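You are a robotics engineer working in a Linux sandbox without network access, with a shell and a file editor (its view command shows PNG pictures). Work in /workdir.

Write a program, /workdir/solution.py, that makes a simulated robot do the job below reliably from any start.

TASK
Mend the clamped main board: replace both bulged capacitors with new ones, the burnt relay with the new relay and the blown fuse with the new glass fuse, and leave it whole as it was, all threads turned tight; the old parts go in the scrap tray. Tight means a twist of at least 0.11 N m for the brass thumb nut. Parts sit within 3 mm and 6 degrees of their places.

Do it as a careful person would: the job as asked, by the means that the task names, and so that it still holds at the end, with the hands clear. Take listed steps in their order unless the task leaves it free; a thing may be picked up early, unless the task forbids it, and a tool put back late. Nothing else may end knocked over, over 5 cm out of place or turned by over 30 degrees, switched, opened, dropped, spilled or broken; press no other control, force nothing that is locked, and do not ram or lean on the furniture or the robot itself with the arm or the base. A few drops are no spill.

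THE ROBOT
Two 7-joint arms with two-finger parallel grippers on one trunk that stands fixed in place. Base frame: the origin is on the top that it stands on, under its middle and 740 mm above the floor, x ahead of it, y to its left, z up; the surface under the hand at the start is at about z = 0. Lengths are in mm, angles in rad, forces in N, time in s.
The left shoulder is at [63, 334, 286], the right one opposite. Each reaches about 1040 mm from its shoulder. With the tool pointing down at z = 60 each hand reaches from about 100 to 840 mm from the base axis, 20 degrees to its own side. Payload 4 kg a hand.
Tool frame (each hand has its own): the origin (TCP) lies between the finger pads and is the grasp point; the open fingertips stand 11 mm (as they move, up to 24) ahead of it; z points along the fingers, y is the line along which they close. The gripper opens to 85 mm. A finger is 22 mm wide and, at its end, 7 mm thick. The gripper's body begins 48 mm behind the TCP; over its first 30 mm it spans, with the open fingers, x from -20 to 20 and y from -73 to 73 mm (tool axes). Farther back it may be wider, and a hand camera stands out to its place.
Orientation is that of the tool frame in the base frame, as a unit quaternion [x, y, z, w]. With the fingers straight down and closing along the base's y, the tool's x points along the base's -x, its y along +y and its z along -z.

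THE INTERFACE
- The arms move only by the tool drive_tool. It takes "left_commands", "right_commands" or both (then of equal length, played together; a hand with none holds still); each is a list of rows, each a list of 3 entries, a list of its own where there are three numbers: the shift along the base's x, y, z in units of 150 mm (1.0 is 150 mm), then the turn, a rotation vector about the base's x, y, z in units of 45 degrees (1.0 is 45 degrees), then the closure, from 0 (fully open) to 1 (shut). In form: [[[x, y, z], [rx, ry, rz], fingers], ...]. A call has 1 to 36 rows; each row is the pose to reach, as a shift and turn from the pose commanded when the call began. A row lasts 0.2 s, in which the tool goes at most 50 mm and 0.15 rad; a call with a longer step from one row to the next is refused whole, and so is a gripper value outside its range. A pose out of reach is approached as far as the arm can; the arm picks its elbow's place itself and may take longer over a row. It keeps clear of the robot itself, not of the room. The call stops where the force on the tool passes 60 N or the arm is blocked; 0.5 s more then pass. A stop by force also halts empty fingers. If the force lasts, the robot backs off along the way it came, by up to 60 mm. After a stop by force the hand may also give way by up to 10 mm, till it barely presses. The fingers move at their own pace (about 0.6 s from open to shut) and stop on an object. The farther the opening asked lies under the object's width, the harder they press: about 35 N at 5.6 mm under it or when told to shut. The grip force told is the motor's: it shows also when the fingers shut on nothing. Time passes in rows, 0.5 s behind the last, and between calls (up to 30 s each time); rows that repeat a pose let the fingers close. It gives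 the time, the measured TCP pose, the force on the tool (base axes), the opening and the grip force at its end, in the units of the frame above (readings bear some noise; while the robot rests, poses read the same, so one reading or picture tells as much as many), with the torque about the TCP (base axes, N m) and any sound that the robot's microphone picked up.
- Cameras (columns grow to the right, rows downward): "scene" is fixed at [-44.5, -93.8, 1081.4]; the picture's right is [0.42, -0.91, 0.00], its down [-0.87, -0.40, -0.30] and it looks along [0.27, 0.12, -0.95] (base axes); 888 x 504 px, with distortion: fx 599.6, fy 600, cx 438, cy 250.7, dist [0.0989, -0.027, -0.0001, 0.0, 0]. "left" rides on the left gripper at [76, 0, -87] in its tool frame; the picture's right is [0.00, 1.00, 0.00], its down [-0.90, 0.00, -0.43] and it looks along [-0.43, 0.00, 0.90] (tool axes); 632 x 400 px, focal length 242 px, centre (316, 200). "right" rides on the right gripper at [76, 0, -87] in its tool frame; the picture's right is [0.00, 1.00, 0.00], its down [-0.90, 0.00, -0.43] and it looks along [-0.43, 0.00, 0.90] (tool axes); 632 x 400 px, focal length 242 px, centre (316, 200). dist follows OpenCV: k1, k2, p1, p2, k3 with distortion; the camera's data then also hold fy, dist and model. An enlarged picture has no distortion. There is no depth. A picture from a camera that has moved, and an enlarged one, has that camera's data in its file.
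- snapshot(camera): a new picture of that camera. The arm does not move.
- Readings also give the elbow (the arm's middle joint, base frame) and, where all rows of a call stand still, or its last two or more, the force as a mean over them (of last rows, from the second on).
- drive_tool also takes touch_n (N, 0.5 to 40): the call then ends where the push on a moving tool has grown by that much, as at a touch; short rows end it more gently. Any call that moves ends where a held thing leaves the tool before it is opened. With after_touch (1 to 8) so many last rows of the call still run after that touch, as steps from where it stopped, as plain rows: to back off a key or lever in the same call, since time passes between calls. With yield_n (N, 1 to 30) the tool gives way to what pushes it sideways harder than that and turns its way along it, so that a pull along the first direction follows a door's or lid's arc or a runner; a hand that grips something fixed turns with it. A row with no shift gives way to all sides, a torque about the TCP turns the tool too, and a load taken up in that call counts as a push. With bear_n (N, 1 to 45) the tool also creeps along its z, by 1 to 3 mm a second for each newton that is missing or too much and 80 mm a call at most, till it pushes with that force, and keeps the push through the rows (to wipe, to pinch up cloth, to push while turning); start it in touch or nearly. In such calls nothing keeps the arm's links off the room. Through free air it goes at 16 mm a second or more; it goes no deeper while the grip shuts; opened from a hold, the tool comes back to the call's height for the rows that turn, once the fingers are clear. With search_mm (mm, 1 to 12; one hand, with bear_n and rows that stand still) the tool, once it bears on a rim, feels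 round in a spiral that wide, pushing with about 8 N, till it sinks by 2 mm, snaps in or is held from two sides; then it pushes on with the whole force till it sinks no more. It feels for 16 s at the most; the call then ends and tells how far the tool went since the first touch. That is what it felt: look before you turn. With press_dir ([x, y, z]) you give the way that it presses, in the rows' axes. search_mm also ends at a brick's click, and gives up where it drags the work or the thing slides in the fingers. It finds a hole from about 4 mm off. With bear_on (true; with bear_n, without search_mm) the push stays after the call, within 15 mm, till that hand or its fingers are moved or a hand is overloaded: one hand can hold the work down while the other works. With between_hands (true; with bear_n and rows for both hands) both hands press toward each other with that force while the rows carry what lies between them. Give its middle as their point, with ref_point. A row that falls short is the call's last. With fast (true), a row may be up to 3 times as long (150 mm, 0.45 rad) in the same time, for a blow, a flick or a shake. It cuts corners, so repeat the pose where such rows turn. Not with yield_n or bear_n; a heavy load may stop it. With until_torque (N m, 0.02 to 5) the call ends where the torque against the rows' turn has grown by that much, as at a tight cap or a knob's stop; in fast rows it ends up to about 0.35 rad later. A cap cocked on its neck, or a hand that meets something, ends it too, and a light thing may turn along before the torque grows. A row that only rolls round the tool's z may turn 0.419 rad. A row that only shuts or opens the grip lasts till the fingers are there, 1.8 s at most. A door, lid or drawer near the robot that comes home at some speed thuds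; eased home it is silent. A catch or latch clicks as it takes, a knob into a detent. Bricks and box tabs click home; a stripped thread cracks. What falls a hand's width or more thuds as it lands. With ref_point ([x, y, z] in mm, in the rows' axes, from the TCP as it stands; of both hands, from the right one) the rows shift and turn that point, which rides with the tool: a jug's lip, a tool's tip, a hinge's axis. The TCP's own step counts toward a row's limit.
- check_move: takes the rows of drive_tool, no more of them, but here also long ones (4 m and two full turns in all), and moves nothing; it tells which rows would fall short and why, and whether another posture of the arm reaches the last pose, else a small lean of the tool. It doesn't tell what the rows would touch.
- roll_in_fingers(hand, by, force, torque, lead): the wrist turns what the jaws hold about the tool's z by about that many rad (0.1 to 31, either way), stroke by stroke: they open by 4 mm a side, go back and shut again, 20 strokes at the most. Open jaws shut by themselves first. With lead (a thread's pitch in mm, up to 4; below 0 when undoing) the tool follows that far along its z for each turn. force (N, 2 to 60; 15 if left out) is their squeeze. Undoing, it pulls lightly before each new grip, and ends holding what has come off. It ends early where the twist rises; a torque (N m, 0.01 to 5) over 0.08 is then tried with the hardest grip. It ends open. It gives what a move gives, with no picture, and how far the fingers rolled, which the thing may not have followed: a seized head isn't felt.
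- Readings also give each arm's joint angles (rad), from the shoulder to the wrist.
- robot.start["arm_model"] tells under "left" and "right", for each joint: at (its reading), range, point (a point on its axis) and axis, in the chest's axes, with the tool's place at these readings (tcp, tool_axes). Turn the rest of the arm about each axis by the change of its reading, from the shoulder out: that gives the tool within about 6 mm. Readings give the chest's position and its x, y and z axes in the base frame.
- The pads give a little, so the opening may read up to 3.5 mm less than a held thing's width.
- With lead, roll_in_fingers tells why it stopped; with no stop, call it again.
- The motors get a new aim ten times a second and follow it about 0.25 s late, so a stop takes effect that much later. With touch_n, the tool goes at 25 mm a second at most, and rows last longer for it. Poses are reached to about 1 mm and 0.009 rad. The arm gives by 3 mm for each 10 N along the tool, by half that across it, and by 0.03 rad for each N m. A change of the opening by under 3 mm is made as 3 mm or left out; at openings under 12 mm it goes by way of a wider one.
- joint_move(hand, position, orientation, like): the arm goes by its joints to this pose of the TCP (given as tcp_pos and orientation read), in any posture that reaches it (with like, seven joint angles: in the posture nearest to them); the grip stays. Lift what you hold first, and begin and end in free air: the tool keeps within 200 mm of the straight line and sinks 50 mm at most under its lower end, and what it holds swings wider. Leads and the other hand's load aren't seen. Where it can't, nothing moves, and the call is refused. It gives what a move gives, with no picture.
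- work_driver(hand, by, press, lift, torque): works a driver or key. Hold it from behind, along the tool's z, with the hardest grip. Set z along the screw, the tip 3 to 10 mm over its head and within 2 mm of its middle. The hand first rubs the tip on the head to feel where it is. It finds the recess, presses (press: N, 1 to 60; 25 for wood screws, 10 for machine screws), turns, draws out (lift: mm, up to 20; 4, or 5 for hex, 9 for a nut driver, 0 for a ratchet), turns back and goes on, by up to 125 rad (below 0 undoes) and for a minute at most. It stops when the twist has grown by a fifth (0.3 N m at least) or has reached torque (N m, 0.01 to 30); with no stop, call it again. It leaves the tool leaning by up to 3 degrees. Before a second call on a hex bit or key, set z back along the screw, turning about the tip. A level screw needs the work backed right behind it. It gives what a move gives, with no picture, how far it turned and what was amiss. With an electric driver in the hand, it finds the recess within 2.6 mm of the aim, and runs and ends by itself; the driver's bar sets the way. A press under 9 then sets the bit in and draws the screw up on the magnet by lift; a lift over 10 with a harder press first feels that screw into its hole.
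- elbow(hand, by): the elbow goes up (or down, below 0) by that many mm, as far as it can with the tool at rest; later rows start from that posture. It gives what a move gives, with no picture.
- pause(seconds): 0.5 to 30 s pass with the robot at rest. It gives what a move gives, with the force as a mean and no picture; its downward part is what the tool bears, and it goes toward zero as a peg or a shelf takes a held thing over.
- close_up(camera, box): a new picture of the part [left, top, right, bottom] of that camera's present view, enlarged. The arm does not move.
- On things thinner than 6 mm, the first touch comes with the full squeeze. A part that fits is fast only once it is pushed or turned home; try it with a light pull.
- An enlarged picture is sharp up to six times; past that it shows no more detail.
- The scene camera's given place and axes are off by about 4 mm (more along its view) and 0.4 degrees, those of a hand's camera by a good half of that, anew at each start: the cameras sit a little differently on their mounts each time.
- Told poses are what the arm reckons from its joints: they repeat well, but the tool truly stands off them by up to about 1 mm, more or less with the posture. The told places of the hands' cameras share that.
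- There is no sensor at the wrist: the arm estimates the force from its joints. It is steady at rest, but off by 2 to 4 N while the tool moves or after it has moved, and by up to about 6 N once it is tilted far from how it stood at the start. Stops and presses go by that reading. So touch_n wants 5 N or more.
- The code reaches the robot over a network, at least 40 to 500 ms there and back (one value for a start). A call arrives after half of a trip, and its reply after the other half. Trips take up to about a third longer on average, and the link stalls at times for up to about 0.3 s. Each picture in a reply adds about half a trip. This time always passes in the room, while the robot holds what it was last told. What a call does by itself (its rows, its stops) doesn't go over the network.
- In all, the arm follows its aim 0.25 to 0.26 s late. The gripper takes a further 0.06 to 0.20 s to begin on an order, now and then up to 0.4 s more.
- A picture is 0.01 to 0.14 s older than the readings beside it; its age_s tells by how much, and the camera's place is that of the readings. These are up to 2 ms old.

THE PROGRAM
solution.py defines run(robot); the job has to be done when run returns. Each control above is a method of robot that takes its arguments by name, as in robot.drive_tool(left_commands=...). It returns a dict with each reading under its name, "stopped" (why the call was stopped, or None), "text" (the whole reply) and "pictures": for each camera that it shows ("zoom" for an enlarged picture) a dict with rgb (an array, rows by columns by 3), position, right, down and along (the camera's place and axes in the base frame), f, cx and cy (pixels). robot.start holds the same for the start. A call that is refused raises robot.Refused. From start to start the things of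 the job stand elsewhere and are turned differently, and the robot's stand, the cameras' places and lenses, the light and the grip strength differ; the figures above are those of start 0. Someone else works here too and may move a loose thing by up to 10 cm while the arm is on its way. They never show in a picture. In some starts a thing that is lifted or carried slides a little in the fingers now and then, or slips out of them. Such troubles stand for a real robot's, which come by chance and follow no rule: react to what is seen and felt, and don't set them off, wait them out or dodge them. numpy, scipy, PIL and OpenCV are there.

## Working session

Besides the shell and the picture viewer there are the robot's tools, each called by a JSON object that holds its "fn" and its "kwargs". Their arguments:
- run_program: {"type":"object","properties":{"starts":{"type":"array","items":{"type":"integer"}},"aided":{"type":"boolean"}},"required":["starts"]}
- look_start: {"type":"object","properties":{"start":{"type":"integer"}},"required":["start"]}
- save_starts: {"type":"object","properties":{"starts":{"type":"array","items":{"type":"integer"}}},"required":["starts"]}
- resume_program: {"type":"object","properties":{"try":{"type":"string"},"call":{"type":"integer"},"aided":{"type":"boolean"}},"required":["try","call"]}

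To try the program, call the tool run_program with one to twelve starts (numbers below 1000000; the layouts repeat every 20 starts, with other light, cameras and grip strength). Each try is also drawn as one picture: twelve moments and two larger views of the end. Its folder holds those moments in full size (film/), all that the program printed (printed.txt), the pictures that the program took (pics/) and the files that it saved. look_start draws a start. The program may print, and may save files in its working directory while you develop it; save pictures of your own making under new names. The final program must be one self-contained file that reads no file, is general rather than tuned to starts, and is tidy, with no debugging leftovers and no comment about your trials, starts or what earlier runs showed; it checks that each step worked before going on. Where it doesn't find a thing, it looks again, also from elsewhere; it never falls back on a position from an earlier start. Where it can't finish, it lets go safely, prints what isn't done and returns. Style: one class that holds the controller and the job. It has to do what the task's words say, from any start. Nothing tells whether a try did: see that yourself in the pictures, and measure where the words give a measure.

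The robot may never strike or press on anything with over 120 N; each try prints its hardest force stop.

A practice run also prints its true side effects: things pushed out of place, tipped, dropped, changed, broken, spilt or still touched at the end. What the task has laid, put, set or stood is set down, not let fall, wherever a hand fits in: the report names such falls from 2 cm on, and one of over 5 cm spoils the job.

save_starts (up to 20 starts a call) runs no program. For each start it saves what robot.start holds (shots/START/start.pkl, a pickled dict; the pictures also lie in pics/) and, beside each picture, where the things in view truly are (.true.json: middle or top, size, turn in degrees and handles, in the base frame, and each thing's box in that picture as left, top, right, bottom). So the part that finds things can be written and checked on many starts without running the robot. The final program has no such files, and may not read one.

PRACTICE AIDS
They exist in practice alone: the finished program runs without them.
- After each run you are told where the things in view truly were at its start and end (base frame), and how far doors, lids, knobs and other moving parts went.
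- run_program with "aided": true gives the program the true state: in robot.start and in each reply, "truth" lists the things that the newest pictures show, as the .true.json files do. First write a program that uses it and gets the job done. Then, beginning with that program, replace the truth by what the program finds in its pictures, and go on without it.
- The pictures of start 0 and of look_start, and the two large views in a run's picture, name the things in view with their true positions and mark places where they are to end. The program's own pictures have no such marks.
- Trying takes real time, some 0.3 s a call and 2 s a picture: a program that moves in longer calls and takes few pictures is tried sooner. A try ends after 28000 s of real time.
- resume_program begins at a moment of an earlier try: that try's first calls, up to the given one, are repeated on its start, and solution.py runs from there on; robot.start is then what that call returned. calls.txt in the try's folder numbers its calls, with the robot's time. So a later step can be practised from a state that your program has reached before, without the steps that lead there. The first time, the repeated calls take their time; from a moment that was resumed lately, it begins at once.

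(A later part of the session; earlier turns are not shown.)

```bash
cd /workdir && ls && wc -l src/*.py && cat dev.py && cat build.py
```

```text
base.py
build.py
c1.py
c10.py
c11.py
c12.py
c13.py
c14.py
c15.py
c16.py
c2.py
c3.py
c4.py
c5.py
c6.py
c7.py
c8.py
c9.py
d1.py
d2.py
d3.py
d4.py
d5.py
dbg.py
dev.py
e1.py
e2.py
e3.py
e4.py
e5.py
e6.py
e7.py
e8.py
ed.py
eng.py
fake.py
flag.py
g1.py
g2.py
g3.py
g4.py
g5.py
g6.py
g7.py
job.py
kin.py
lay.py
layouts.py
lg.py
mont.py
o1.txt
o2.txt
ortho.py
pics
pr.py
runs
shots
solution.py
src
src_old4
src_old6
st.py
start0
summ.py
summ2.py
t1.py
t2.py
t3.py
v
vw.py
   346 src/p0_head.py
   451 src/p1_motion.py
   375 src/p2_vision.py
   225 src/p2x_finding.py
   371 src/p3_handling.py
   336 src/p4_job.py
  2104 total

import json, pickle, time, base64, zlib, traceback, sys
class Dev(Mender):
    tag='x'; done=(); calls=0; npic=0
    def __init__(s,robot,state=None):
        s.t0=time.time(); s.logf=open('log.txt','w'); s.results=[]
        if state is None: super().__init__(robot)
        else:
            s.__dict__.update(state); s.done=list(s.results); s.results=[]
            class R:
                start=state['start']; Refused=robot.Refused
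                def __getattr__(_,k): return getattr(robot,k)
            for p in R.start['pictures'].values(): p['rgb']=np.zeros(p['rgb'],np.uint8)
            s.robot=R()
    def log(s,*a):
        with np.printoptions(precision=2,suppress=True,linewidth=250):
            print(f"[{s.calls} t={s.now['t']:.0f} r={time.time()-s.t0:.0f}]",*a,file=s.logf,flush=True)
    def where(s,n=3):
        f=sys._getframe(2); o=[]
        while f:
            c=f.f_code.co_name
            if c not in('call','play','drive','move_by','glide','swing','travel','look','enlarge','keep','attempt','mend','run','<genexpr>','<listcomp>','wrap') and 'solution' in f.f_code.co_filename+'solution' and hasattr(Mender,c): o.append(c)
            f=f.f_back
        return o[:n]
    def call(s,control,**k):
        try: r=super().call(control,**k)
        except s.robot.Refused as e: s.log('REFUSED',control,e); raise
        s.calls+=1
        ex=[l for l in r['text'].split('\n') if l and not l.startswith(('t:','left','right','chest','truth'))]
        if control not in('snapshot','close_up'):
            h=k.get('hand') or ('left' if 'left_commands' in k else 'right')
            n=len(k.get(h+'_commands',[]))
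            s.log('  ',control[:1],h[0],n,'/'.join(s.where(2)),np.array(r[h+'_tcp_pos']),'F',np.array(r[h+'_wrist_force']),'Tz',r[h+'_wrist_torque'][2],'op',r[h+'_opening'],('STOP '+r['stopped'][:150]) if r['stopped'] else '',*[e[:300] for e in ex if not e.startswith('stopped')])
        return r
    def keep(s,view):
        if view is None: return None
        s.npic+=1; n=f"v{s.npic:03d}_{(s.where(1)+['x'])[0]}_{s.tag}".replace(' ','_')
        cv2.imwrite(n+'.png',view['rgb'][...,::-1])
        d={k:v for k,v in view.items() if k in('camera','told','dist','pose','focal','centre')}
        d.update(tool={h:s.tool(h) for h in OTHER},opening={h:s.opening(h) for h in OTHER},joints={h:s.joints(h) for h in OTHER},held=dict(s.held),things=dict(s.things),board=s.board,truth=s.now.get('truth'),seats=s.seats,bias=s.bias)
        pickle.dump(d,open(n+'.pkl','wb')); s.log('pic',n); return view
    def look(s,c): return s.keep(super().look(c))
    def enlarge(s,*a,**k): return s.keep(super().enlarge(*a,**k))
    def save(s):
        d={k:v for k,v in s.__dict__.items() if k not in('robot','logf','t0','done')}
        d['now']={k:v for k,v in s.now.items() if k!='pictures'}
        d['start']={**s.robot.start,'pictures':{c:{**p,'rgb':p['rgb'].shape} for c,p in s.robot.start['pictures'].items()}}
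        pickle.dump(d,open(f'state_{s.calls}.pkl','wb'))
    def attempt(s,step,*a):
        if len(s.results)<len(s.done): s.results.append(s.done[len(s.results)]); return s.results[-1]
        s.save(); s.tag=str(a[0]) if a else step.__name__; s.log('STEP',step.__name__,*a)
        if step.__name__ in STOP: raise SystemExit
        def wrap(*a):
            try: return step(*a)
            except Exception as e: s.log('TROUBLE',repr(e),'/'.join(f.name for f in traceback.extract_tb(e.__traceback__)[1:])); raise
        r=super().attempt(wrap,*a); s.results.append(r); return r
    def back_off(s): super().back_off(); s.save()
    def search(s,n):
        super().search(n); F=s.things[n]; s.log('FOUND',n,middle_of(n,F),'z',F[:3,2],'x',F[:3,0])
    def best_pose(s,v,k,m): r=super().best_pose(v,k,m); s.log('best',k,len(v),m,round(r[1],2)); return r
    def locate(s,v,n,*a,**k): r=super().locate(v,n,*a,**k); s.share=round(float(r[1]),2); return r
    share=0
    def delta(s,n,a,b): return middle_of(n,b)-middle_of(n,a),np.degrees(difference(a,b)[1])
    def measure_hold(s,h):
        n,g=s.held[h]; super().measure_hold(h); G=s.held[h][1]; s.log('hold',n,'mid',middle_of(n,G),'d',*s.delta(n,g,G),s.share)
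    def glance(s,h,n):
        a=s.things[n]
        try: super().glance(h,n)
        finally: s.log('glance',n,*s.delta(n,a,s.things[n]),s.share)
    def sight_in_hand(s,l,f,n): r=super().sight_in_hand(l,f,n); s.log('sight',n,*s.delta(n,f,r),s.share); return r
    def find_holes(s,h,k,seat): r=super().find_holes(h,k,seat); s.log('holes',r[:3,3],r[:3,3]-seat[:3,3]); return r
STOP=(); STATE=None
def run(robot):
    s=Dev(robot,STATE and pickle.loads(zlib.decompress(base64.b64decode(STATE))))
    try: s.mend()
    except SystemExit: pass
    except Exception: traceback.print_exc(limit=-3); s.save()
    print('calls',s.calls,'t',s.now['t'],'real',round(time.time()-s.t0))
"""build.py [dev.py] [state.pkl] [stop=step] [other dev files]"""
import sys,glob,base64,zlib
t=''.join(open(f).read() for f in sorted(glob.glob('src/p*.py')))
open('job.py','w').write(t)
for f in sys.argv[1:]:
    if f.endswith('.pkl'): t+='\nSTATE=%r\n'%base64.b64encode(zlib.compress(open(f,'rb').read())).decode()
    elif f.startswith('stop='): t+='\nSTOP=%r\n'%f[5:].split(',')
    else: t+='\n'+open(f).read()
open('solution.py','w').write(t)
```

```bash
cd /workdir && cat src/p0_head.py src/p4_job.py
```

```text
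"""Mend the clamped main board with two arms and their hand cameras.

Lengths are in mm, forces in N. A pose is a 4 x 4 matrix in the base frame.
The board's frame lies on the bench under the middle of the shield cover, with y along the cover.
A part's frame lies in the middle of its underside, with z up and its stripe or triangle toward -x.
"""
from functools import partial
from itertools import islice, product

import cv2
import numpy as np
from scipy.optimize import least_squares
from scipy.spatial import ConvexHull
from scipy.spatial.transform import Rotation

LEFT, RIGHT = "left", "right"
OTHER = {LEFT: RIGHT, RIGHT: LEFT}
ACROSS, UP = np.eye(3)[1:]  # in a tool's frame the fingers close along the first
DOWN = np.diag([-1.0, 1.0, -1.0, 1.0])
RESTING = (0.1, 0.0, 1.55, 0.0, 1.49)  # joints 2 to 6 of an arm that waits
FAR = 40.0  # gaps wider than this all count the same

# The board's drawing, in the board's frame.
BOARD_TOP = 35.5
COVER_TOP = 83.3
STUD_TOP = 90.0
STUDS = (89.0, -89.0)
CAPACITOR_SOCKETS = (54.0, 18.0, -18.0)
RELAY_SOCKET = -54.0
FUSE_SEAT = (-49.0, 0.0, 46.0)
SPARE_FUSE = (-84.0, 0.0, 31.0)  # in the foam's frame
FUSE_RINGS = (0.1, 6.35, 25.65, 31.9)  # where its caps begin and end
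THREAD_PITCH = 0.8
TIGHT = 0.2  # N m
COLLAR = (6.75, 4.0)  # radius and height of the nut's foot
COVER_LIFT, COVER_SLIDE = 13.0, 210.0  # the cover's ends are open, so just over the studs it can slide off

# Half extents along x and y, corner radius and height of each part's body.
BODIES = {
    "capacitor": (11.0, 11.0, 11.0, 40.0),
    "relay": (14.0, 7.0, 0.0, 26.0),
    "fuse": (3.15, 3.15, 3.15, 32.0),
    "nut": (9.2, 9.2, 9.2, 14.0),
    "cover": (26.0, 102.0, 0.0, 47.5),
    "tray": (75.0, 60.0, 12.0, 28.0),
    "foam": (108.5, 26.5, 0.0, 20.0),
}
PINS = {"capacitor": ((-5, 0), (5, 0)), "relay": ((-8, -4), (-8, 4), (8, 0))}
HOLES = {"capacitor": (3.0, 3.0), "relay": (4.6, 2.4)}
PIN_LENGTH = 6.0
FOOT_GRIP = {"capacitor": 14.0, "relay": 10.0}  # how much of a body the fingers cover from below
TOP_GRIP = {"capacitor": 20.0, "relay": 13.0, "nut": 11.5, "cover": 20.0}  # and from above
NEW_PARTS = ("first new capacitor", "second new capacitor", "new relay")
HOVER = 55.0
SEEN, GLIMPSED = 0.26, 0.15  # the share of its edges that a thing has to show in the open, and between the fingers
OFFSETS = np.array([(0, 0, 0), (0, 0, 0), (0, 1, 0), (0, -1, 0), (1, 0, 0), (-1, 0, 0), (1, 1, 0), (-1, -1, 0), (1, -1, 0),
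                    (-1, 1, 0)], float)  # tried in turn where a part misses its place
DOT_PITCH = np.array([6.667, 6.643])  # of the 6 x 21 dots on the cover

# Each colour's hue among log(red / green) and log(blue / green), the hue's spread, the saturations where the colour
# begins and is full, and the share of these that glare takes away.
COLOURS = {"board": (-43, 0, 0.08, 0.25, 0), "foam": (17, 0, 0.1, 0.2, 0), "tray": (-1, 0, 0.35, 0.6, 0.3),
           "capacitor": (110, 0, 0.16, 0.34, 0), "relay": (-75, 8, 0.2, 0.45, 0.55), "nut": (-76, 3, 0.12, 0.34, 0.3)}

# The board seen from above: colour, height, then x from, x to, y from, y to and weight of each patch.
BOARD_PATTERN = [
    ("board", 36, [(-85, 168, -132, 132, -1), (-65, 148, -112, 112, 1), (-30, 30, -104, 104, 0)]),
    ("board", 83, [(-45, 45, -100, 100, 1), (-26, 26, -100, 100, -2)]),
    ("nut", 95, [(-8, 8, 81, 97, 10), (-8, 8, -97, -81, 10)]),
]

LEAFLET = (210.0, 298.0, 27.0)  # half its width, the length of its face and how far that leans back
LAMP = (90, 310, -610, -490, 765, 1200)

# What stands fixed round the board: x from, x to, y from, y to, height.
FIXTURES = {
    "board": [(-64, 145, -136, 117, 36), (-20, 100, -144, -135, 40), (-20, 100, 116, 125, 40),
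              (-20, 100, -162, 143, 7), (-11, -3, -156, 137, 10), (81, 89, -156, 137, 10), (-59, -48, -122, -90, 47),
              (36, 143, -130, 105, 40), (52, 143, -130, 105, 54)],
    "tall parts": [(68, 142, -122, 97, 98)],
    "clips": [(-56, -42, -18, -10, 50), (-56, -42, 10, 18, 50)],
    "walls": [(435, 900, -900, 1500, 2000), (-900, 900, -900, -610, 2000)],
    "next bench": [(-100, 435, 395, 700, 90), (225, 435, 375, 900, 275), (-300, 435, 640, 1500, 330)],
}


def pose(place=(0, 0, 0), axes=np.eye(3)):
    frame = np.eye(4)
    frame[:3, :3], frame[:3, 3] = axes, place
    return frame


def shift(x=0.0, y=0.0, z=0.0):
    return pose((x, y, z))


def turn(axis, degrees):
    frame = np.eye(4)
    i, j = {"x": (1, 2), "y": (2, 0), "z": (0, 1)}[axis]
    cos, sin = np.cos(np.radians(degrees)), np.sin(np.radians(degrees))
    frame[i, i], frame[i, j], frame[j, i], frame[j, j] = cos, -sin, sin, cos
    return frame


def twist(six):
    """The pose (or stack of poses) that is shifted by three numbers and turned by three more."""
    six = np.asarray(six, float)
    frames = np.tile(np.eye(4), six.shape[:-1] + (1, 1))
    frames[..., :3, :3], frames[..., :3, 3] = Rotation.from_rotvec(six[..., 3:]).as_matrix(), six[..., :3]
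    return frames


def inverse(frame):
    return np.linalg.inv(frame)


def carry(frame, points):
    """Points of a frame (or of a stack of frames) in the frame's parent."""
    return np.asarray(points, float) @ np.swapaxes(frame[..., :3, :3], -1, -2) + (
        frame[:3, 3] if frame.ndim == 2 else frame[..., None, :3, 3])


def difference(start, goal):
    """The shift and the rotation vector that lead from one pose (or stack of poses) to another."""
    rotation = goal[..., :3, :3] @ np.swapaxes(start[..., :3, :3], -1, -2)
    return goal[..., :3, 3] - start[..., :3, 3], Rotation.from_matrix(rotation).as_rotvec()


def norm(vectors):
    return np.linalg.norm(vectors, axis=-1)


def unit(vectors):
    return vectors / np.maximum(norm(vectors), 1e-9)[..., None]


def solid(frame, x0, x1, y0, y1, z0, z1, radius=0.0):
    """A box in a frame, its upright edges rounded by the radius."""
    half = np.array([(x1 - x0) / 2 - radius, (y1 - y0) / 2 - radius, (z1 - z0) / 2])
    return frame @ shift((x0 + x1) / 2, (y0 + y1) / 2, (z0 + z1) / 2), half, radius


def raised(tool, height):
    """A tool's pose drawn back as nearly upward as it can be without sweeping a finger sideways."""
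    return shift(*height * unit(UP - tool[2, 1] * tool[:3, 1])) @ tool


def fingertip(width):
    """How far the fingertips stand ahead of the TCP at this opening."""
    return 23.7 - 0.9 * (57.2 - np.sqrt(57.2 ** 2 - (width / 2 - 4.7) ** 2))


def sample(image, pixels):
    """An image's values at a grid of pixels; zero outside."""
    pixels = np.clip(pixels, -9, 9000).astype(np.float32)
    return cv2.remap(image, pixels[..., 0], pixels[..., 1], cv2.INTER_LINEAR)


def blur(image, radius):
    return cv2.GaussianBlur(image, (0, 0), radius)


def lattice(xs, ys, z=0.0):
    return np.stack(np.broadcast_arrays(np.asarray(xs, float)[:, None], ys, z), axis=-1)


def kind_of(name):
    return name.split()[-1]


def middle_of(name, frame):
    return carry(frame, (0, 0, BODIES[kind_of(name)][3] / 2))


def corners_of(name, frame, spare=0.0):
    half_x, half_y, _, height = BODIES[kind_of(name)]
    return carry(frame, rings(half_x + spare, half_y + spare, 0, -spare, height + spare))


def extent(name, frame, direction, pins=True):
    """Where a part begins and ends along a direction."""
    middle, half = direction @ middle_of(name, frame), width_of(name, frame, direction) / 2
    tips = [direction @ carry(frame, (x, y, -PIN_LENGTH)) for x, y in PINS.get(kind_of(name), ()) if pins]
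    return np.array([min([middle - half, *tips]), max([middle + half, *tips])])


def lowest(name, frame, pins=True):
    return extent(name, frame, UP, pins)[0]


def width_of(name, frame, direction):
    """How wide a part's body is along a direction."""
    half_x, half_y, radius, height = BODIES[kind_of(name)]
    x, y, z = np.abs(direction @ frame[:3, :3])
    return 2 * ((half_x - radius) * x + (half_y - radius) * y + radius * np.hypot(x, y)) + height * z


def squared(name, frame, direction):
    """A part turned about its middle by the least that lays a face, or its round side, square to a direction."""
    half_x, _, radius, _ = BODIES[kind_of(name)]
    local = direction @ frame[:3, :3]
    if radius == half_x and abs(local[2]) < 0.75:
        normal = unit(local * (1, 1, 0))
    else:
        normal = np.sign(local) * (np.abs(local) == np.abs(local).max())
    rotation = Rotation.align_vectors([direction], [frame[:3, :3] @ normal])[0].as_matrix()
    middle = middle_of(name, frame)
    return pose(middle, rotation) @ shift(*-middle) @ frame


def rings(half_x, half_y, radius, *heights):
    """The corners of a rounded rectangle at some heights."""
    angles = np.radians(np.arange(5, 360, 10))
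    around = np.c_[np.cos(angles), np.sin(angles)]
    ring = np.unique(np.sign(around) * (half_x - radius, half_y - radius) + radius * around, axis=0)
    return np.array([(*corner, z) for z in heights for corner in ring])


def hull_edges(corners, tinted=1):
    """The edges of a convex piece: both ends, the normals to the left and right, and how each edge shows."""
    hull, edges = ConvexHull(corners), []
    for face, (vertices, neighbours) in enumerate(zip(hull.simplices, hull.neighbors)):
        for opposite, neighbour in enumerate(neighbours):
            left, right = hull.equations[[face, neighbour], :3]
            ends = corners[np.delete(vertices, opposite)]
            if neighbour > face and left @ right < 0.9999:
                start, end = ends if np.cross(left, right) @ (ends[1] - ends[0]) > 0 else ends[::-1]
                edges.append((*start, *end, *left, *right, 0.5 * (left @ right < 0.8), tinted, 0))
    return edges


def mark_edges(loops, surface, tinted=1):
    """The same for marks on a surface. Their outlines run with the thing's colour on the left."""
    edges = []
    for loop in loops:
        points, normals = surface(*np.transpose(loop).astype(float))
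        edges += [(*start, *end, *normal, *normal, 1, 0, tinted)
                  for start, end, normal in zip(points, np.roll(points, -1, axis=0), normals)]
    return edges


def end_face(height, facing=1):
    return lambda x, y: (np.c_[x, facing * y, 0 * x + height], np.outer(1 + 0 * x, facing * UP))


def sleeve(radius):
    """A cylinder's side, by height and by arc from its -x side."""
    def surface(z, arc):
        normals = np.c_[-np.cos(arc / radius), np.sin(arc / radius), 0 * z]
        return radius * normals + np.outer(z, UP), normals
    return surface


def oblong(x0, x1, y0, y1, pieces=1):
    return np.r_[np.linspace((x0, y0), (x0, y1), pieces + 1), np.linspace((x1, y1), (x1, y0), pieces + 1)]


def circle(radius, step=15):
    angles = np.radians(np.arange(0, 360, step))
    return radius * np.c_[np.cos(angles), -np.sin(angles)]


def patches(surface, us, vs, white):
    """Points of a surface, their normals and how much white print each has."""
    u, v, _ = lattice(us, vs).reshape(-1, 3).T
    return np.c_[(*surface(u, v), white(u, v))]


def wireframe(step, body, *details):
    """A thing's edges cut into short bits (middle, stride, and on as for an edge): the plain body's, then all."""
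    bits = []
    for edges in (body, body + sum(details, [])):
        edges = np.array(edges)
        counts = np.ceil(norm(edges[:, 3:6] - edges[:, :3]) / step).astype(int)
        shares = np.concatenate([np.arange(count) + 0.5 for count in counts])[:, None]
        edges[:, 3:6] = (edges[:, 3:6] - edges[:, :3]) / counts[:, None]
        edges = np.repeat(edges, counts, axis=0)
        edges[:, :3] += shares * edges[:, 3:6]
        bits.append(edges.astype(np.float32))
    return bits


WIREFRAMES = {
    "capacitor": wireframe(
        2, hull_edges(np.vstack([rings(11, 11, 11, 0.6, 39.4), rings(10.4, 10.4, 10.4, 0, 40)])),
        *(hull_edges(rings(0.6, 0.6, 0.6, -5.7, -0.2)[::5] + (x, y, 0), 0) for x, y in PINS["capacitor"]),
        mark_edges([circle(9)], end_face(40.3)),
        mark_edges([oblong(-7, 7, -0.25, 0.25), oblong(-0.25, 0.25, -7, 7)], end_face(40.3), 0),
        mark_edges([oblong(0.8, 39.2, -6.3, 6.3, 5)], sleeve(11))),
    "relay": wireframe(
        2, hull_edges(rings(13.8, 6.8, 0, 0.2, 25.8)),
        *(hull_edges(rings(1.6, 0.5, 0, -5.4, -0.2) + (x, y, 0), 0) for x, y in PINS["relay"]),
        mark_edges([[(-11, 0), (-4.8, 4.1), (-4.8, -4.1)]], end_face(26))),
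    "nut": wireframe(
        2, hull_edges(rings(9.25, 9.25, 9.25, COLLAR[1], 14)), hull_edges(rings(*[COLLAR[0]] * 3, 0, COLLAR[1] - 0.2), 0),
        mark_edges([circle(2.8, 30)], end_face(14), 0), mark_edges([circle(2.8, 30)], end_face(0, -1), 0)),
    "fuse": wireframe(2, hull_edges(rings(3, 3, 3, 0, 32), 0)),
    "tray": wireframe(6, hull_edges(rings(75, 60, 12, 0, 28))),
    "foam": wireframe(6, hull_edges(rings(108.5, 26.5, 0, 0, 20))),
}
SLEEVE = patches(sleeve(11), np.arange(7, 34, 3), np.arange(-34, 35), lambda _, arc: np.interp(
    np.abs(arc), (0, 2, 5.5, 7, 15.5, 17, 19.4, 21), (0.6, 1, 1, 0, 0, 0.45, 0.45, 0)))  # the stripe and the rating

# The ways that each plain body can rest, and the turns about its middle that change little but its details.
RESTS = {"capacitor": (0, 90), "relay": (0, 90), "nut": (0, 90, 180), "fuse": (90,), "tray": (0,), "foam": (0,)}
LIKENESSES = {
    "capacitor": [turn("x", tilt) @ turn("z", roll) for tilt in (0, 180) for roll in range(0, 360, 3)],
    "relay": [turn("y", tilt) @ turn("z", roll) for tilt in range(0, 360, 90) for roll in (0, 180)],
    "nut": [np.eye(4), shift(z=COLLAR[1]) @ turn("x", 180)],
}


class NoWay(RuntimeError):
    """No collision-free way was found, and nothing has been touched."""


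class Mender:
    def __init__(self, robot):
        self.robot = robot
        self.now = dict(robot.start)
        self.random = np.random.default_rng(0)
        self.arms = {hand: self.read_arm(hand) for hand in OTHER}
        self.aim = {hand: self.tool(hand) for hand in OTHER}
        self.closure = {hand: 0.0 for hand in OTHER}
        self.held = {hand: None for hand in OTHER}  # name, and pose in the tool's frame
        self.grip_width = {hand: 0.0 for hand in OTHER}
        self.mount = {hand: inverse(self.tool(hand)) @ self.told_camera(robot.start["pictures"][hand])
                      for hand in OTHER}
        self.mount_error = {hand: np.eye(4) for hand in OTHER}
        self.cast = {camera: self.colour_cast(picture) for camera, picture in robot.start["pictures"].items()}
        self.board = None
        self.bias = {hand: np.eye(4) for hand in OTHER}  # from the board to where each arm reckons it to be
        self.seats = {}  # where each of the board's parts belongs
        self.things = {}  # the pose of each part that is not in a hand
        self.fitted = set()  # parts that are fast in their places
        self.astray = set()  # parts that have to be looked for
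        self.worn = set()  # parts that are to be scrapped
        self.missed = {}  # where a hand's camera last failed to make each part out
        self.solids = {
            "bench": [solid(np.eye(4), -2000, 2000, -2000, 2000, -500, 0)],
< truncated lines 341-379 >
...           for hand in OTHER:
                self.glide(hand, shift(-60, 0, 25) @ self.aim[hand])
            views = [self.look(camera) for camera in (RIGHT, "scene", LEFT)]
        raise RuntimeError("the board is nowhere to be seen")

    def study_cover(self, hand):
        """Calibrates a hand's camera on the cover's dots; returns the cover's frame and some wide views."""
        self.work_with(hand)
        cover, sightings, views = self.seats["cover"], [], []
        for heading in (0, 90, -90, 180, 45, -45):
            headings = heading + np.degrees(np.arctan2(cover[1, 0], cover[0, 0])) + np.array([0, 20, -20])
            if len(sightings) < 3 and self.view_from(hand, carry(cover, (0, 0, 48)), 200, headings, (14, 24, 4)):
                view = self.enlarge(hand, corners_of("cover", cover), 1.05)
                dots = self.read_dots(view, cover)
                if dots and len(dots[0]) > 110:
                    sightings.append((view, dots))
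                    cover = self.calibrate(hand, sightings, cover)
                    views.append(self.look(hand))
        if len(sightings) < 2:
            raise RuntimeError(f"the {hand} camera gets no good sight of the cover")
        return cover, views

    def find_spare_fuse(self):
        """The new fuse is clipped on that end of the foam which shows less of the foam's colour."""
        self.search("foam")
        ends = [self.things["foam"] @ turn("z", heading) @ shift(*SPARE_FUSE) for heading in (0, 180)]
        views = [self.look(RIGHT), self.look("scene")]
        pink = [np.max([sample(self.coloured(view["tones"], "foam"),
                               self.project(view, carry(end, lattice([-2, 0, 2], np.arange(-15, 16)))))
                        for view in views], axis=0).mean() for end in ends]
        end = ends[np.argmin(pink)]
        self.things["new fuse"] = end @ turn("x", 90) @ shift(z=-BODIES["fuse"][3] / 2)
        self.fitted.add("new fuse")
        self.solids["spare clips"] = [solid(end, -7, 7, y, y + 8, -11, 4) for y in (-18, 10)]

    def set_up(self):
        views, boards = self.find_board(), {}
        for hand in (LEFT, RIGHT):
            cover, seen = self.study_cover(hand)
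            views += seen
            self.furnish(cover)
            boards[hand] = self.board
        self.bias = {hand: board @ inverse(self.board) for hand, board in boards.items()}
        self.place_leaflet(views)
        self.search("tray")
        self.find_spare_fuse()
        for name in NEW_PARTS:
            self.search(name)

    # ---------------------------------------------------------------- the nuts

    def over_stud(self, name, tool, sense):
        """Brings the right hand over a nut's grip, in a posture that allows long strokes; returns grip and stroke."""
        skip = [name, "studs", "cover"]
        for stroke in (5.2, 4.2, 3.0, 1.8):
            options = []
            for heading in range(0, 360, 40):
                first = tool @ turn("z", heading)
                turns = [first @ turn("z", -sense * np.degrees(stroke) * share) for share in (0.25, 0.5, 0.75, 1)]
                options.append((0.0, [shift(z=30) @ first, first, *turns]))
            if any(self.postures(RIGHT, options, 30, skip)):
                return self.approach(RIGHT, options, 30, skip)[1], stroke
        raise RuntimeError(f"the right hand has no room to turn the {name}")

    def spin(self, angle, follow=True, **options):
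        """Turns the right hand anticlockwise, seen from above, and lets it follow the thread."""
        rise = THREAD_PITCH * angle / (2 * np.pi) * follow
        self.play(RIGHT, rise * UP, angle * UP, int(np.ceil(abs(angle) / 0.23)), **options)

    def comes_away(self):
        """Pulls lightly at what the right hand holds, and goes back if that stays fast."""
        aim, height = self.aim[RIGHT], self.height(RIGHT)
        self.drive(RIGHT, shift(z=height + 4.5 - aim[2, 3]) @ aim, pace=3, dwell=1)
        if self.height(RIGHT) - height > 3:
            return True
        self.drive(RIGHT, shift(z=height - aim[2, 3]) @ aim)
        return False

    def get_round_nut(self, name, sense):
        """Brings the open right fingers round a nut on its stud; returns the stroke that they can make."""
        self.work_with(RIGHT)
        self.set_fingers(RIGHT, 30)
        tool, stroke = self.over_stud(name, self.top_grips(name, self.things[name])[0][1], sense)
        self.drive(RIGHT, tool, pace=5, touch_n=12)
        return stroke

    def regrip_nut(self, name, stroke):
        self.let_go(RIGHT)
        self.set_fingers(RIGHT, 28)
        self.spin(-stroke, follow=False)
        self.close_on(RIGHT, name, self.things[name])

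    def unscrew(self, name):
        stroke = self.get_round_nut(name, 1)
        self.close_on(RIGHT, name, self.things[name])
        for turned in np.arange(stroke, 75, stroke):
            self.spin(stroke)
            if turned > 25 and self.comes_away():
                self.fitted.remove(name)
                return self.move_by(RIGHT, z=8)
            self.regrip_nut(name, stroke)
        raise RuntimeError(f"the {name} does not come off")

    def hold_upright(self, name):
        """Gets a loose nut into the right hand, top up; one that lies otherwise is stood up on the bench first."""
        for _ in range(5):
            hand = self.get_hold_of(name, [RIGHT])
            if self.held[hand][1][2, 2] < -0.98:
                return
            self.put(hand, self.layings(hand, self.clear_spots(hand)[:25],
                                        lambda frame: np.degrees(np.arccos(np.clip(frame[2, 2], -1, 1))) / 5))
            self.astray.add(name)
        raise RuntimeError(f"the {name} will not stand upright")

    def take_nut_off(self, name):
        if name in self.fitted:
            self.unscrew(name)
        self.hold_upright(name)
        self.put_aside(RIGHT, self.seats[name])

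    def start_thread(self, name):
        """Sets the held nut on its stud and turns it till the thread holds it; returns the stroke."""
        on_top = shift(z=STUD_TOP - COVER_TOP) @ self.seats[name]
        for offset in OFFSETS[:7]:
            tool, stroke = self.over_stud(name, self.top_grips(name, on_top)[0][1], -1)
            self.measure_hold(RIGHT)
            nut = tool @ self.held[RIGHT][1]
            tool = shift(*on_top[:3, 3] + offset) @ pose(axes=squared(name, nut, UP)[:3, :3]) @ inverse(nut) @ tool
            self.glide(RIGHT, shift(z=2) @ tool)
            self.move_by(RIGHT, z=-5.5, pace=1, dwell=1)
            self.spin(-stroke, pivot=self.tool(RIGHT)[:3, :3] @ self.held[RIGHT][1][:3, 3])
            if not self.comes_away():
                return stroke
            self.move_by(RIGHT, z=15)
        raise RuntimeError(f"the {name} does not take the thread")

    def put_nut_on(self, name):
        if name not in self.fitted:
            self.hold_upright(name)
            stroke = self.start_thread(name)
            self.fitted.add(name)
            self.let_go(RIGHT)
            self.set_fingers(RIGHT, 28)
            self.move_by(RIGHT, z=30)
        self.things[name] = shift(z=self.things[name][2, 3] - COVER_TOP) @ self.seats[name]
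        self.get_round_nut(name, -1)
        for _ in range(4):
            self.call("roll_in_fingers", hand=RIGHT, by=31, force=30, torque=TIGHT, lead=THREAD_PITCH)
            self.aim[RIGHT] = self.tool(RIGHT)
            if "twist" in self.now["text"]:
                break
        self.things[name] = self.seats[name]
        self.closure[RIGHT] = 1 - 30 / 85
        self.glide(RIGHT, shift(z=HOVER) @ self.aim[RIGHT])

    # ---------------------------------------------------------------- the cover

    def slide_way(self, grip):
        """Options for the right hand to slide the held cover in over the studs from either end."""
        seated = self.seats["cover"] @ inverse(grip)
        over = shift(z=COVER_LIFT) @ seated
        return [(cost, [shift(*side * COVER_SLIDE * self.board[:3, 1]) @ over, over, seated])
                for cost, side in ((0.0, -1), (3.0, 1))]

    def lift_cover(self):
        """Takes the cover and raises it: just over the studs if it sits on them, else well clear of the board."""
        seated = "cover" in self.fitted
        self.get_hold_of("cover", [RIGHT])
        if not seated and lowest("cover", self.tool(RIGHT) @ self.held[RIGHT][1]) > 25:
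            self.glide(RIGHT, shift(z=HOVER) @ self.aim[RIGHT])
        self.measure_hold(RIGHT)
        return seated

    def slide_cover(self, tool):
        self.drive(RIGHT, tool, pace=8, touch_n=12)
        if self.now["stopped"]:
            raise RuntimeError("the cover catches on something")

    def take_cover_off(self):
        if self.lift_cover():
            outside, over, _ = self.slide_way(self.held[RIGHT][1])[0][1]
            self.glide(RIGHT, over)
            self.slide_cover(outside)
        self.put_aside(RIGHT, self.seats["cover"])

    def put_cover_on(self):
        hand = RIGHT
        self.lift_cover()
        grip = self.held[hand][1]
        outside, over, _ = self.approach(hand, self.slide_way(grip), self.opening(hand) + 12, ["board", "studs"])
        self.measure_hold(hand)
        slid = grip @ inverse(self.held[hand][1])
        self.glide(hand, outside @ slid)
        self.slide_cover(over @ slid)
        for offset in OFFSETS:
            self.measure_hold(hand)
            tool = shift(*offset) @ self.seats["cover"] @ inverse(self.held[hand][1])
            self.glide(hand, shift(z=9) @ tool)
            self.move_by(hand, z=-10.5, pace=1.5, dwell=1, touch_n=12)
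            if self.height(hand) < tool[2, 3] + 1.5:
                self.release(hand, self.opening(hand) + 14)
                self.things["cover"] = self.seats["cover"]
                return self.fitted.add("cover")
            self.glide(hand, shift(z=COVER_LIFT) @ tool)
        raise RuntimeError("the cover does not go over the studs")

    # ---------------------------------------------------------------- the parts

    def press_home(self, hand, tool, wiggle):
        """Pushes the held part down to where the tool has this pose; tells whether it snapped in.

        While the push is still light, the hand wiggles along the line on which it closes, so that pins find their holes.
        """
        widths = np.interp(np.arange(30), (0, 15, 24, 27), (wiggle, wiggle, wiggle / 2, 0))
        sway = np.outer(widths * np.sin(np.arange(1, 31) * np.pi / 5), unit(tool[:3, 1] * (1, 1, 0)))
        self.glide(hand, shift(z=8) @ tool)
        self.move_by(hand, z=-4, pace=1)
        self.play(hand, -3.5 * UP, np.zeros(3), 28, 2, sway=sway)
        snapped = self.heard("snap")
        for push in (5.5, 7.0, 8.5):
            if push > 6 and self.height(hand) > tool[2, 3] + 3.3 or push > 8 and snapped:
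                break
            self.move_by(hand, z=self.height(hand) - push - self.aim[hand][2, 3], pace=0.7, dwell=2)
            snapped |= self.heard("snap")
        self.move_by(hand, z=self.height(hand) - self.aim[hand][2, 3])
        return snapped

    def plug_in(self, name, socket):
        """Plugs a new capacitor or relay into an empty socket."""
        hand, kind = self.fetch(name, self.seats[socket]), kind_of(name)
        seat, opening = self.bias[hand] @ self.seats[socket], self.grip_width[hand] + 10
        self.work_with(hand)
        for aside in (0, 0, 0.8, -0.8, 0, 1.5, -1.5):
            self.approach(hand, self.from_above([(0.0, seat @ inverse(self.held[hand][1]))]), opening, ["board"])
            self.measure_hold(hand)
            tool = self.find_holes(hand, kind, seat) @ shift(y=aside) @ inverse(self.held[hand][1])
            self.glide(hand, shift(z=HOVER) @ tool)
            if self.press_home(hand, tool, 2.2):
                self.fitted.add(name)
                return self.release(hand, opening)
            self.glide(hand, shift(z=HOVER) @ tool)
        raise RuntimeError(f"the {name} does not go into its socket")

    def clip_in(self, name, socket):
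        """Presses the new fuse into the empty clips."""
        hand = self.get_hold_of(name, (LEFT, RIGHT))
        seat = self.bias[hand] @ self.seats[socket]
        middle = shift(z=BODIES["fuse"][3] / 2)
        for offset in OFFSETS:
            grip = self.held[hand][1] @ middle
            tools = [(abs(roll - 90) / 7, seat @ middle @ turn("y", flip) @ turn("z", roll) @ inverse(grip))
                     for flip in (0, 180) for roll in range(0, 360, 5)]
            tools = [(np.degrees(np.arcsin(abs(tool[2, 1]))) / 7, tool) for _, tool in tools if tool[2, 2] < -0.5]
            planned = self.approach(hand, self.from_above(tools), 15, ["clips"])[1]
            self.measure_hold(hand)
            tool = shift(*offset) @ planned @ grip @ inverse(self.held[hand][1] @ middle)
            self.glide(hand, shift(z=HOVER) @ tool)
            if self.press_home(hand, tool, 0):
                self.fitted.add(name)
                return self.release(hand, 15)
            self.glide(hand, shift(z=HOVER) @ tool)
        raise RuntimeError(f"the {name} does not go into its clips")

    # ---------------------------------------------------------------- the job

    def back_off(self):
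        """After a trouble: frees the fingers of what is fast, and draws the hands up."""
        for hand in OTHER:
            self.aim[hand] = self.tool(hand)
            if self.held[hand] and self.held[hand][0] in self.fitted:
                self.let_go(hand)
            if not self.held[hand] and self.closure[hand] == 1:
                self.set_fingers(hand, self.grip_width[hand] + 10)
            if self.height(hand) < 130:
                self.move_by(hand, z=HOVER, pace=10)

    def attempt(self, step, *arguments):
        """Does a step of the job; after a trouble it takes the step up again from how things then are."""
        for _ in range(6):
            try:
                return step(*arguments)
            except (RuntimeError, self.robot.Refused) as error:
                trouble = error
                print(f"Trouble: {trouble}.")
            try:
                self.back_off()
            except (RuntimeError, self.robot.Refused) as error:
                print(f"Trouble: {error}.")
        raise RuntimeError(trouble)

    def mend(self):
        nuts = ("left nut", "right nut")
        self.attempt(self.set_up)
        for nut in nuts:
            self.attempt(self.take_nut_off, nut)
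        self.attempt(self.take_cover_off)
        for old, new in zip([*self.attempt(self.find_bulged), "burnt relay", "blown fuse"], (*NEW_PARTS, "new fuse")):
            self.attempt(self.scrap, old)
            self.attempt(self.clip_in if old == "blown fuse" else self.plug_in, new, old)
        self.attempt(self.put_cover_on)
        for nut in nuts:
            self.attempt(self.put_nut_on, nut)
        for hand in OTHER:
            self.attempt(self.rest, hand)
```

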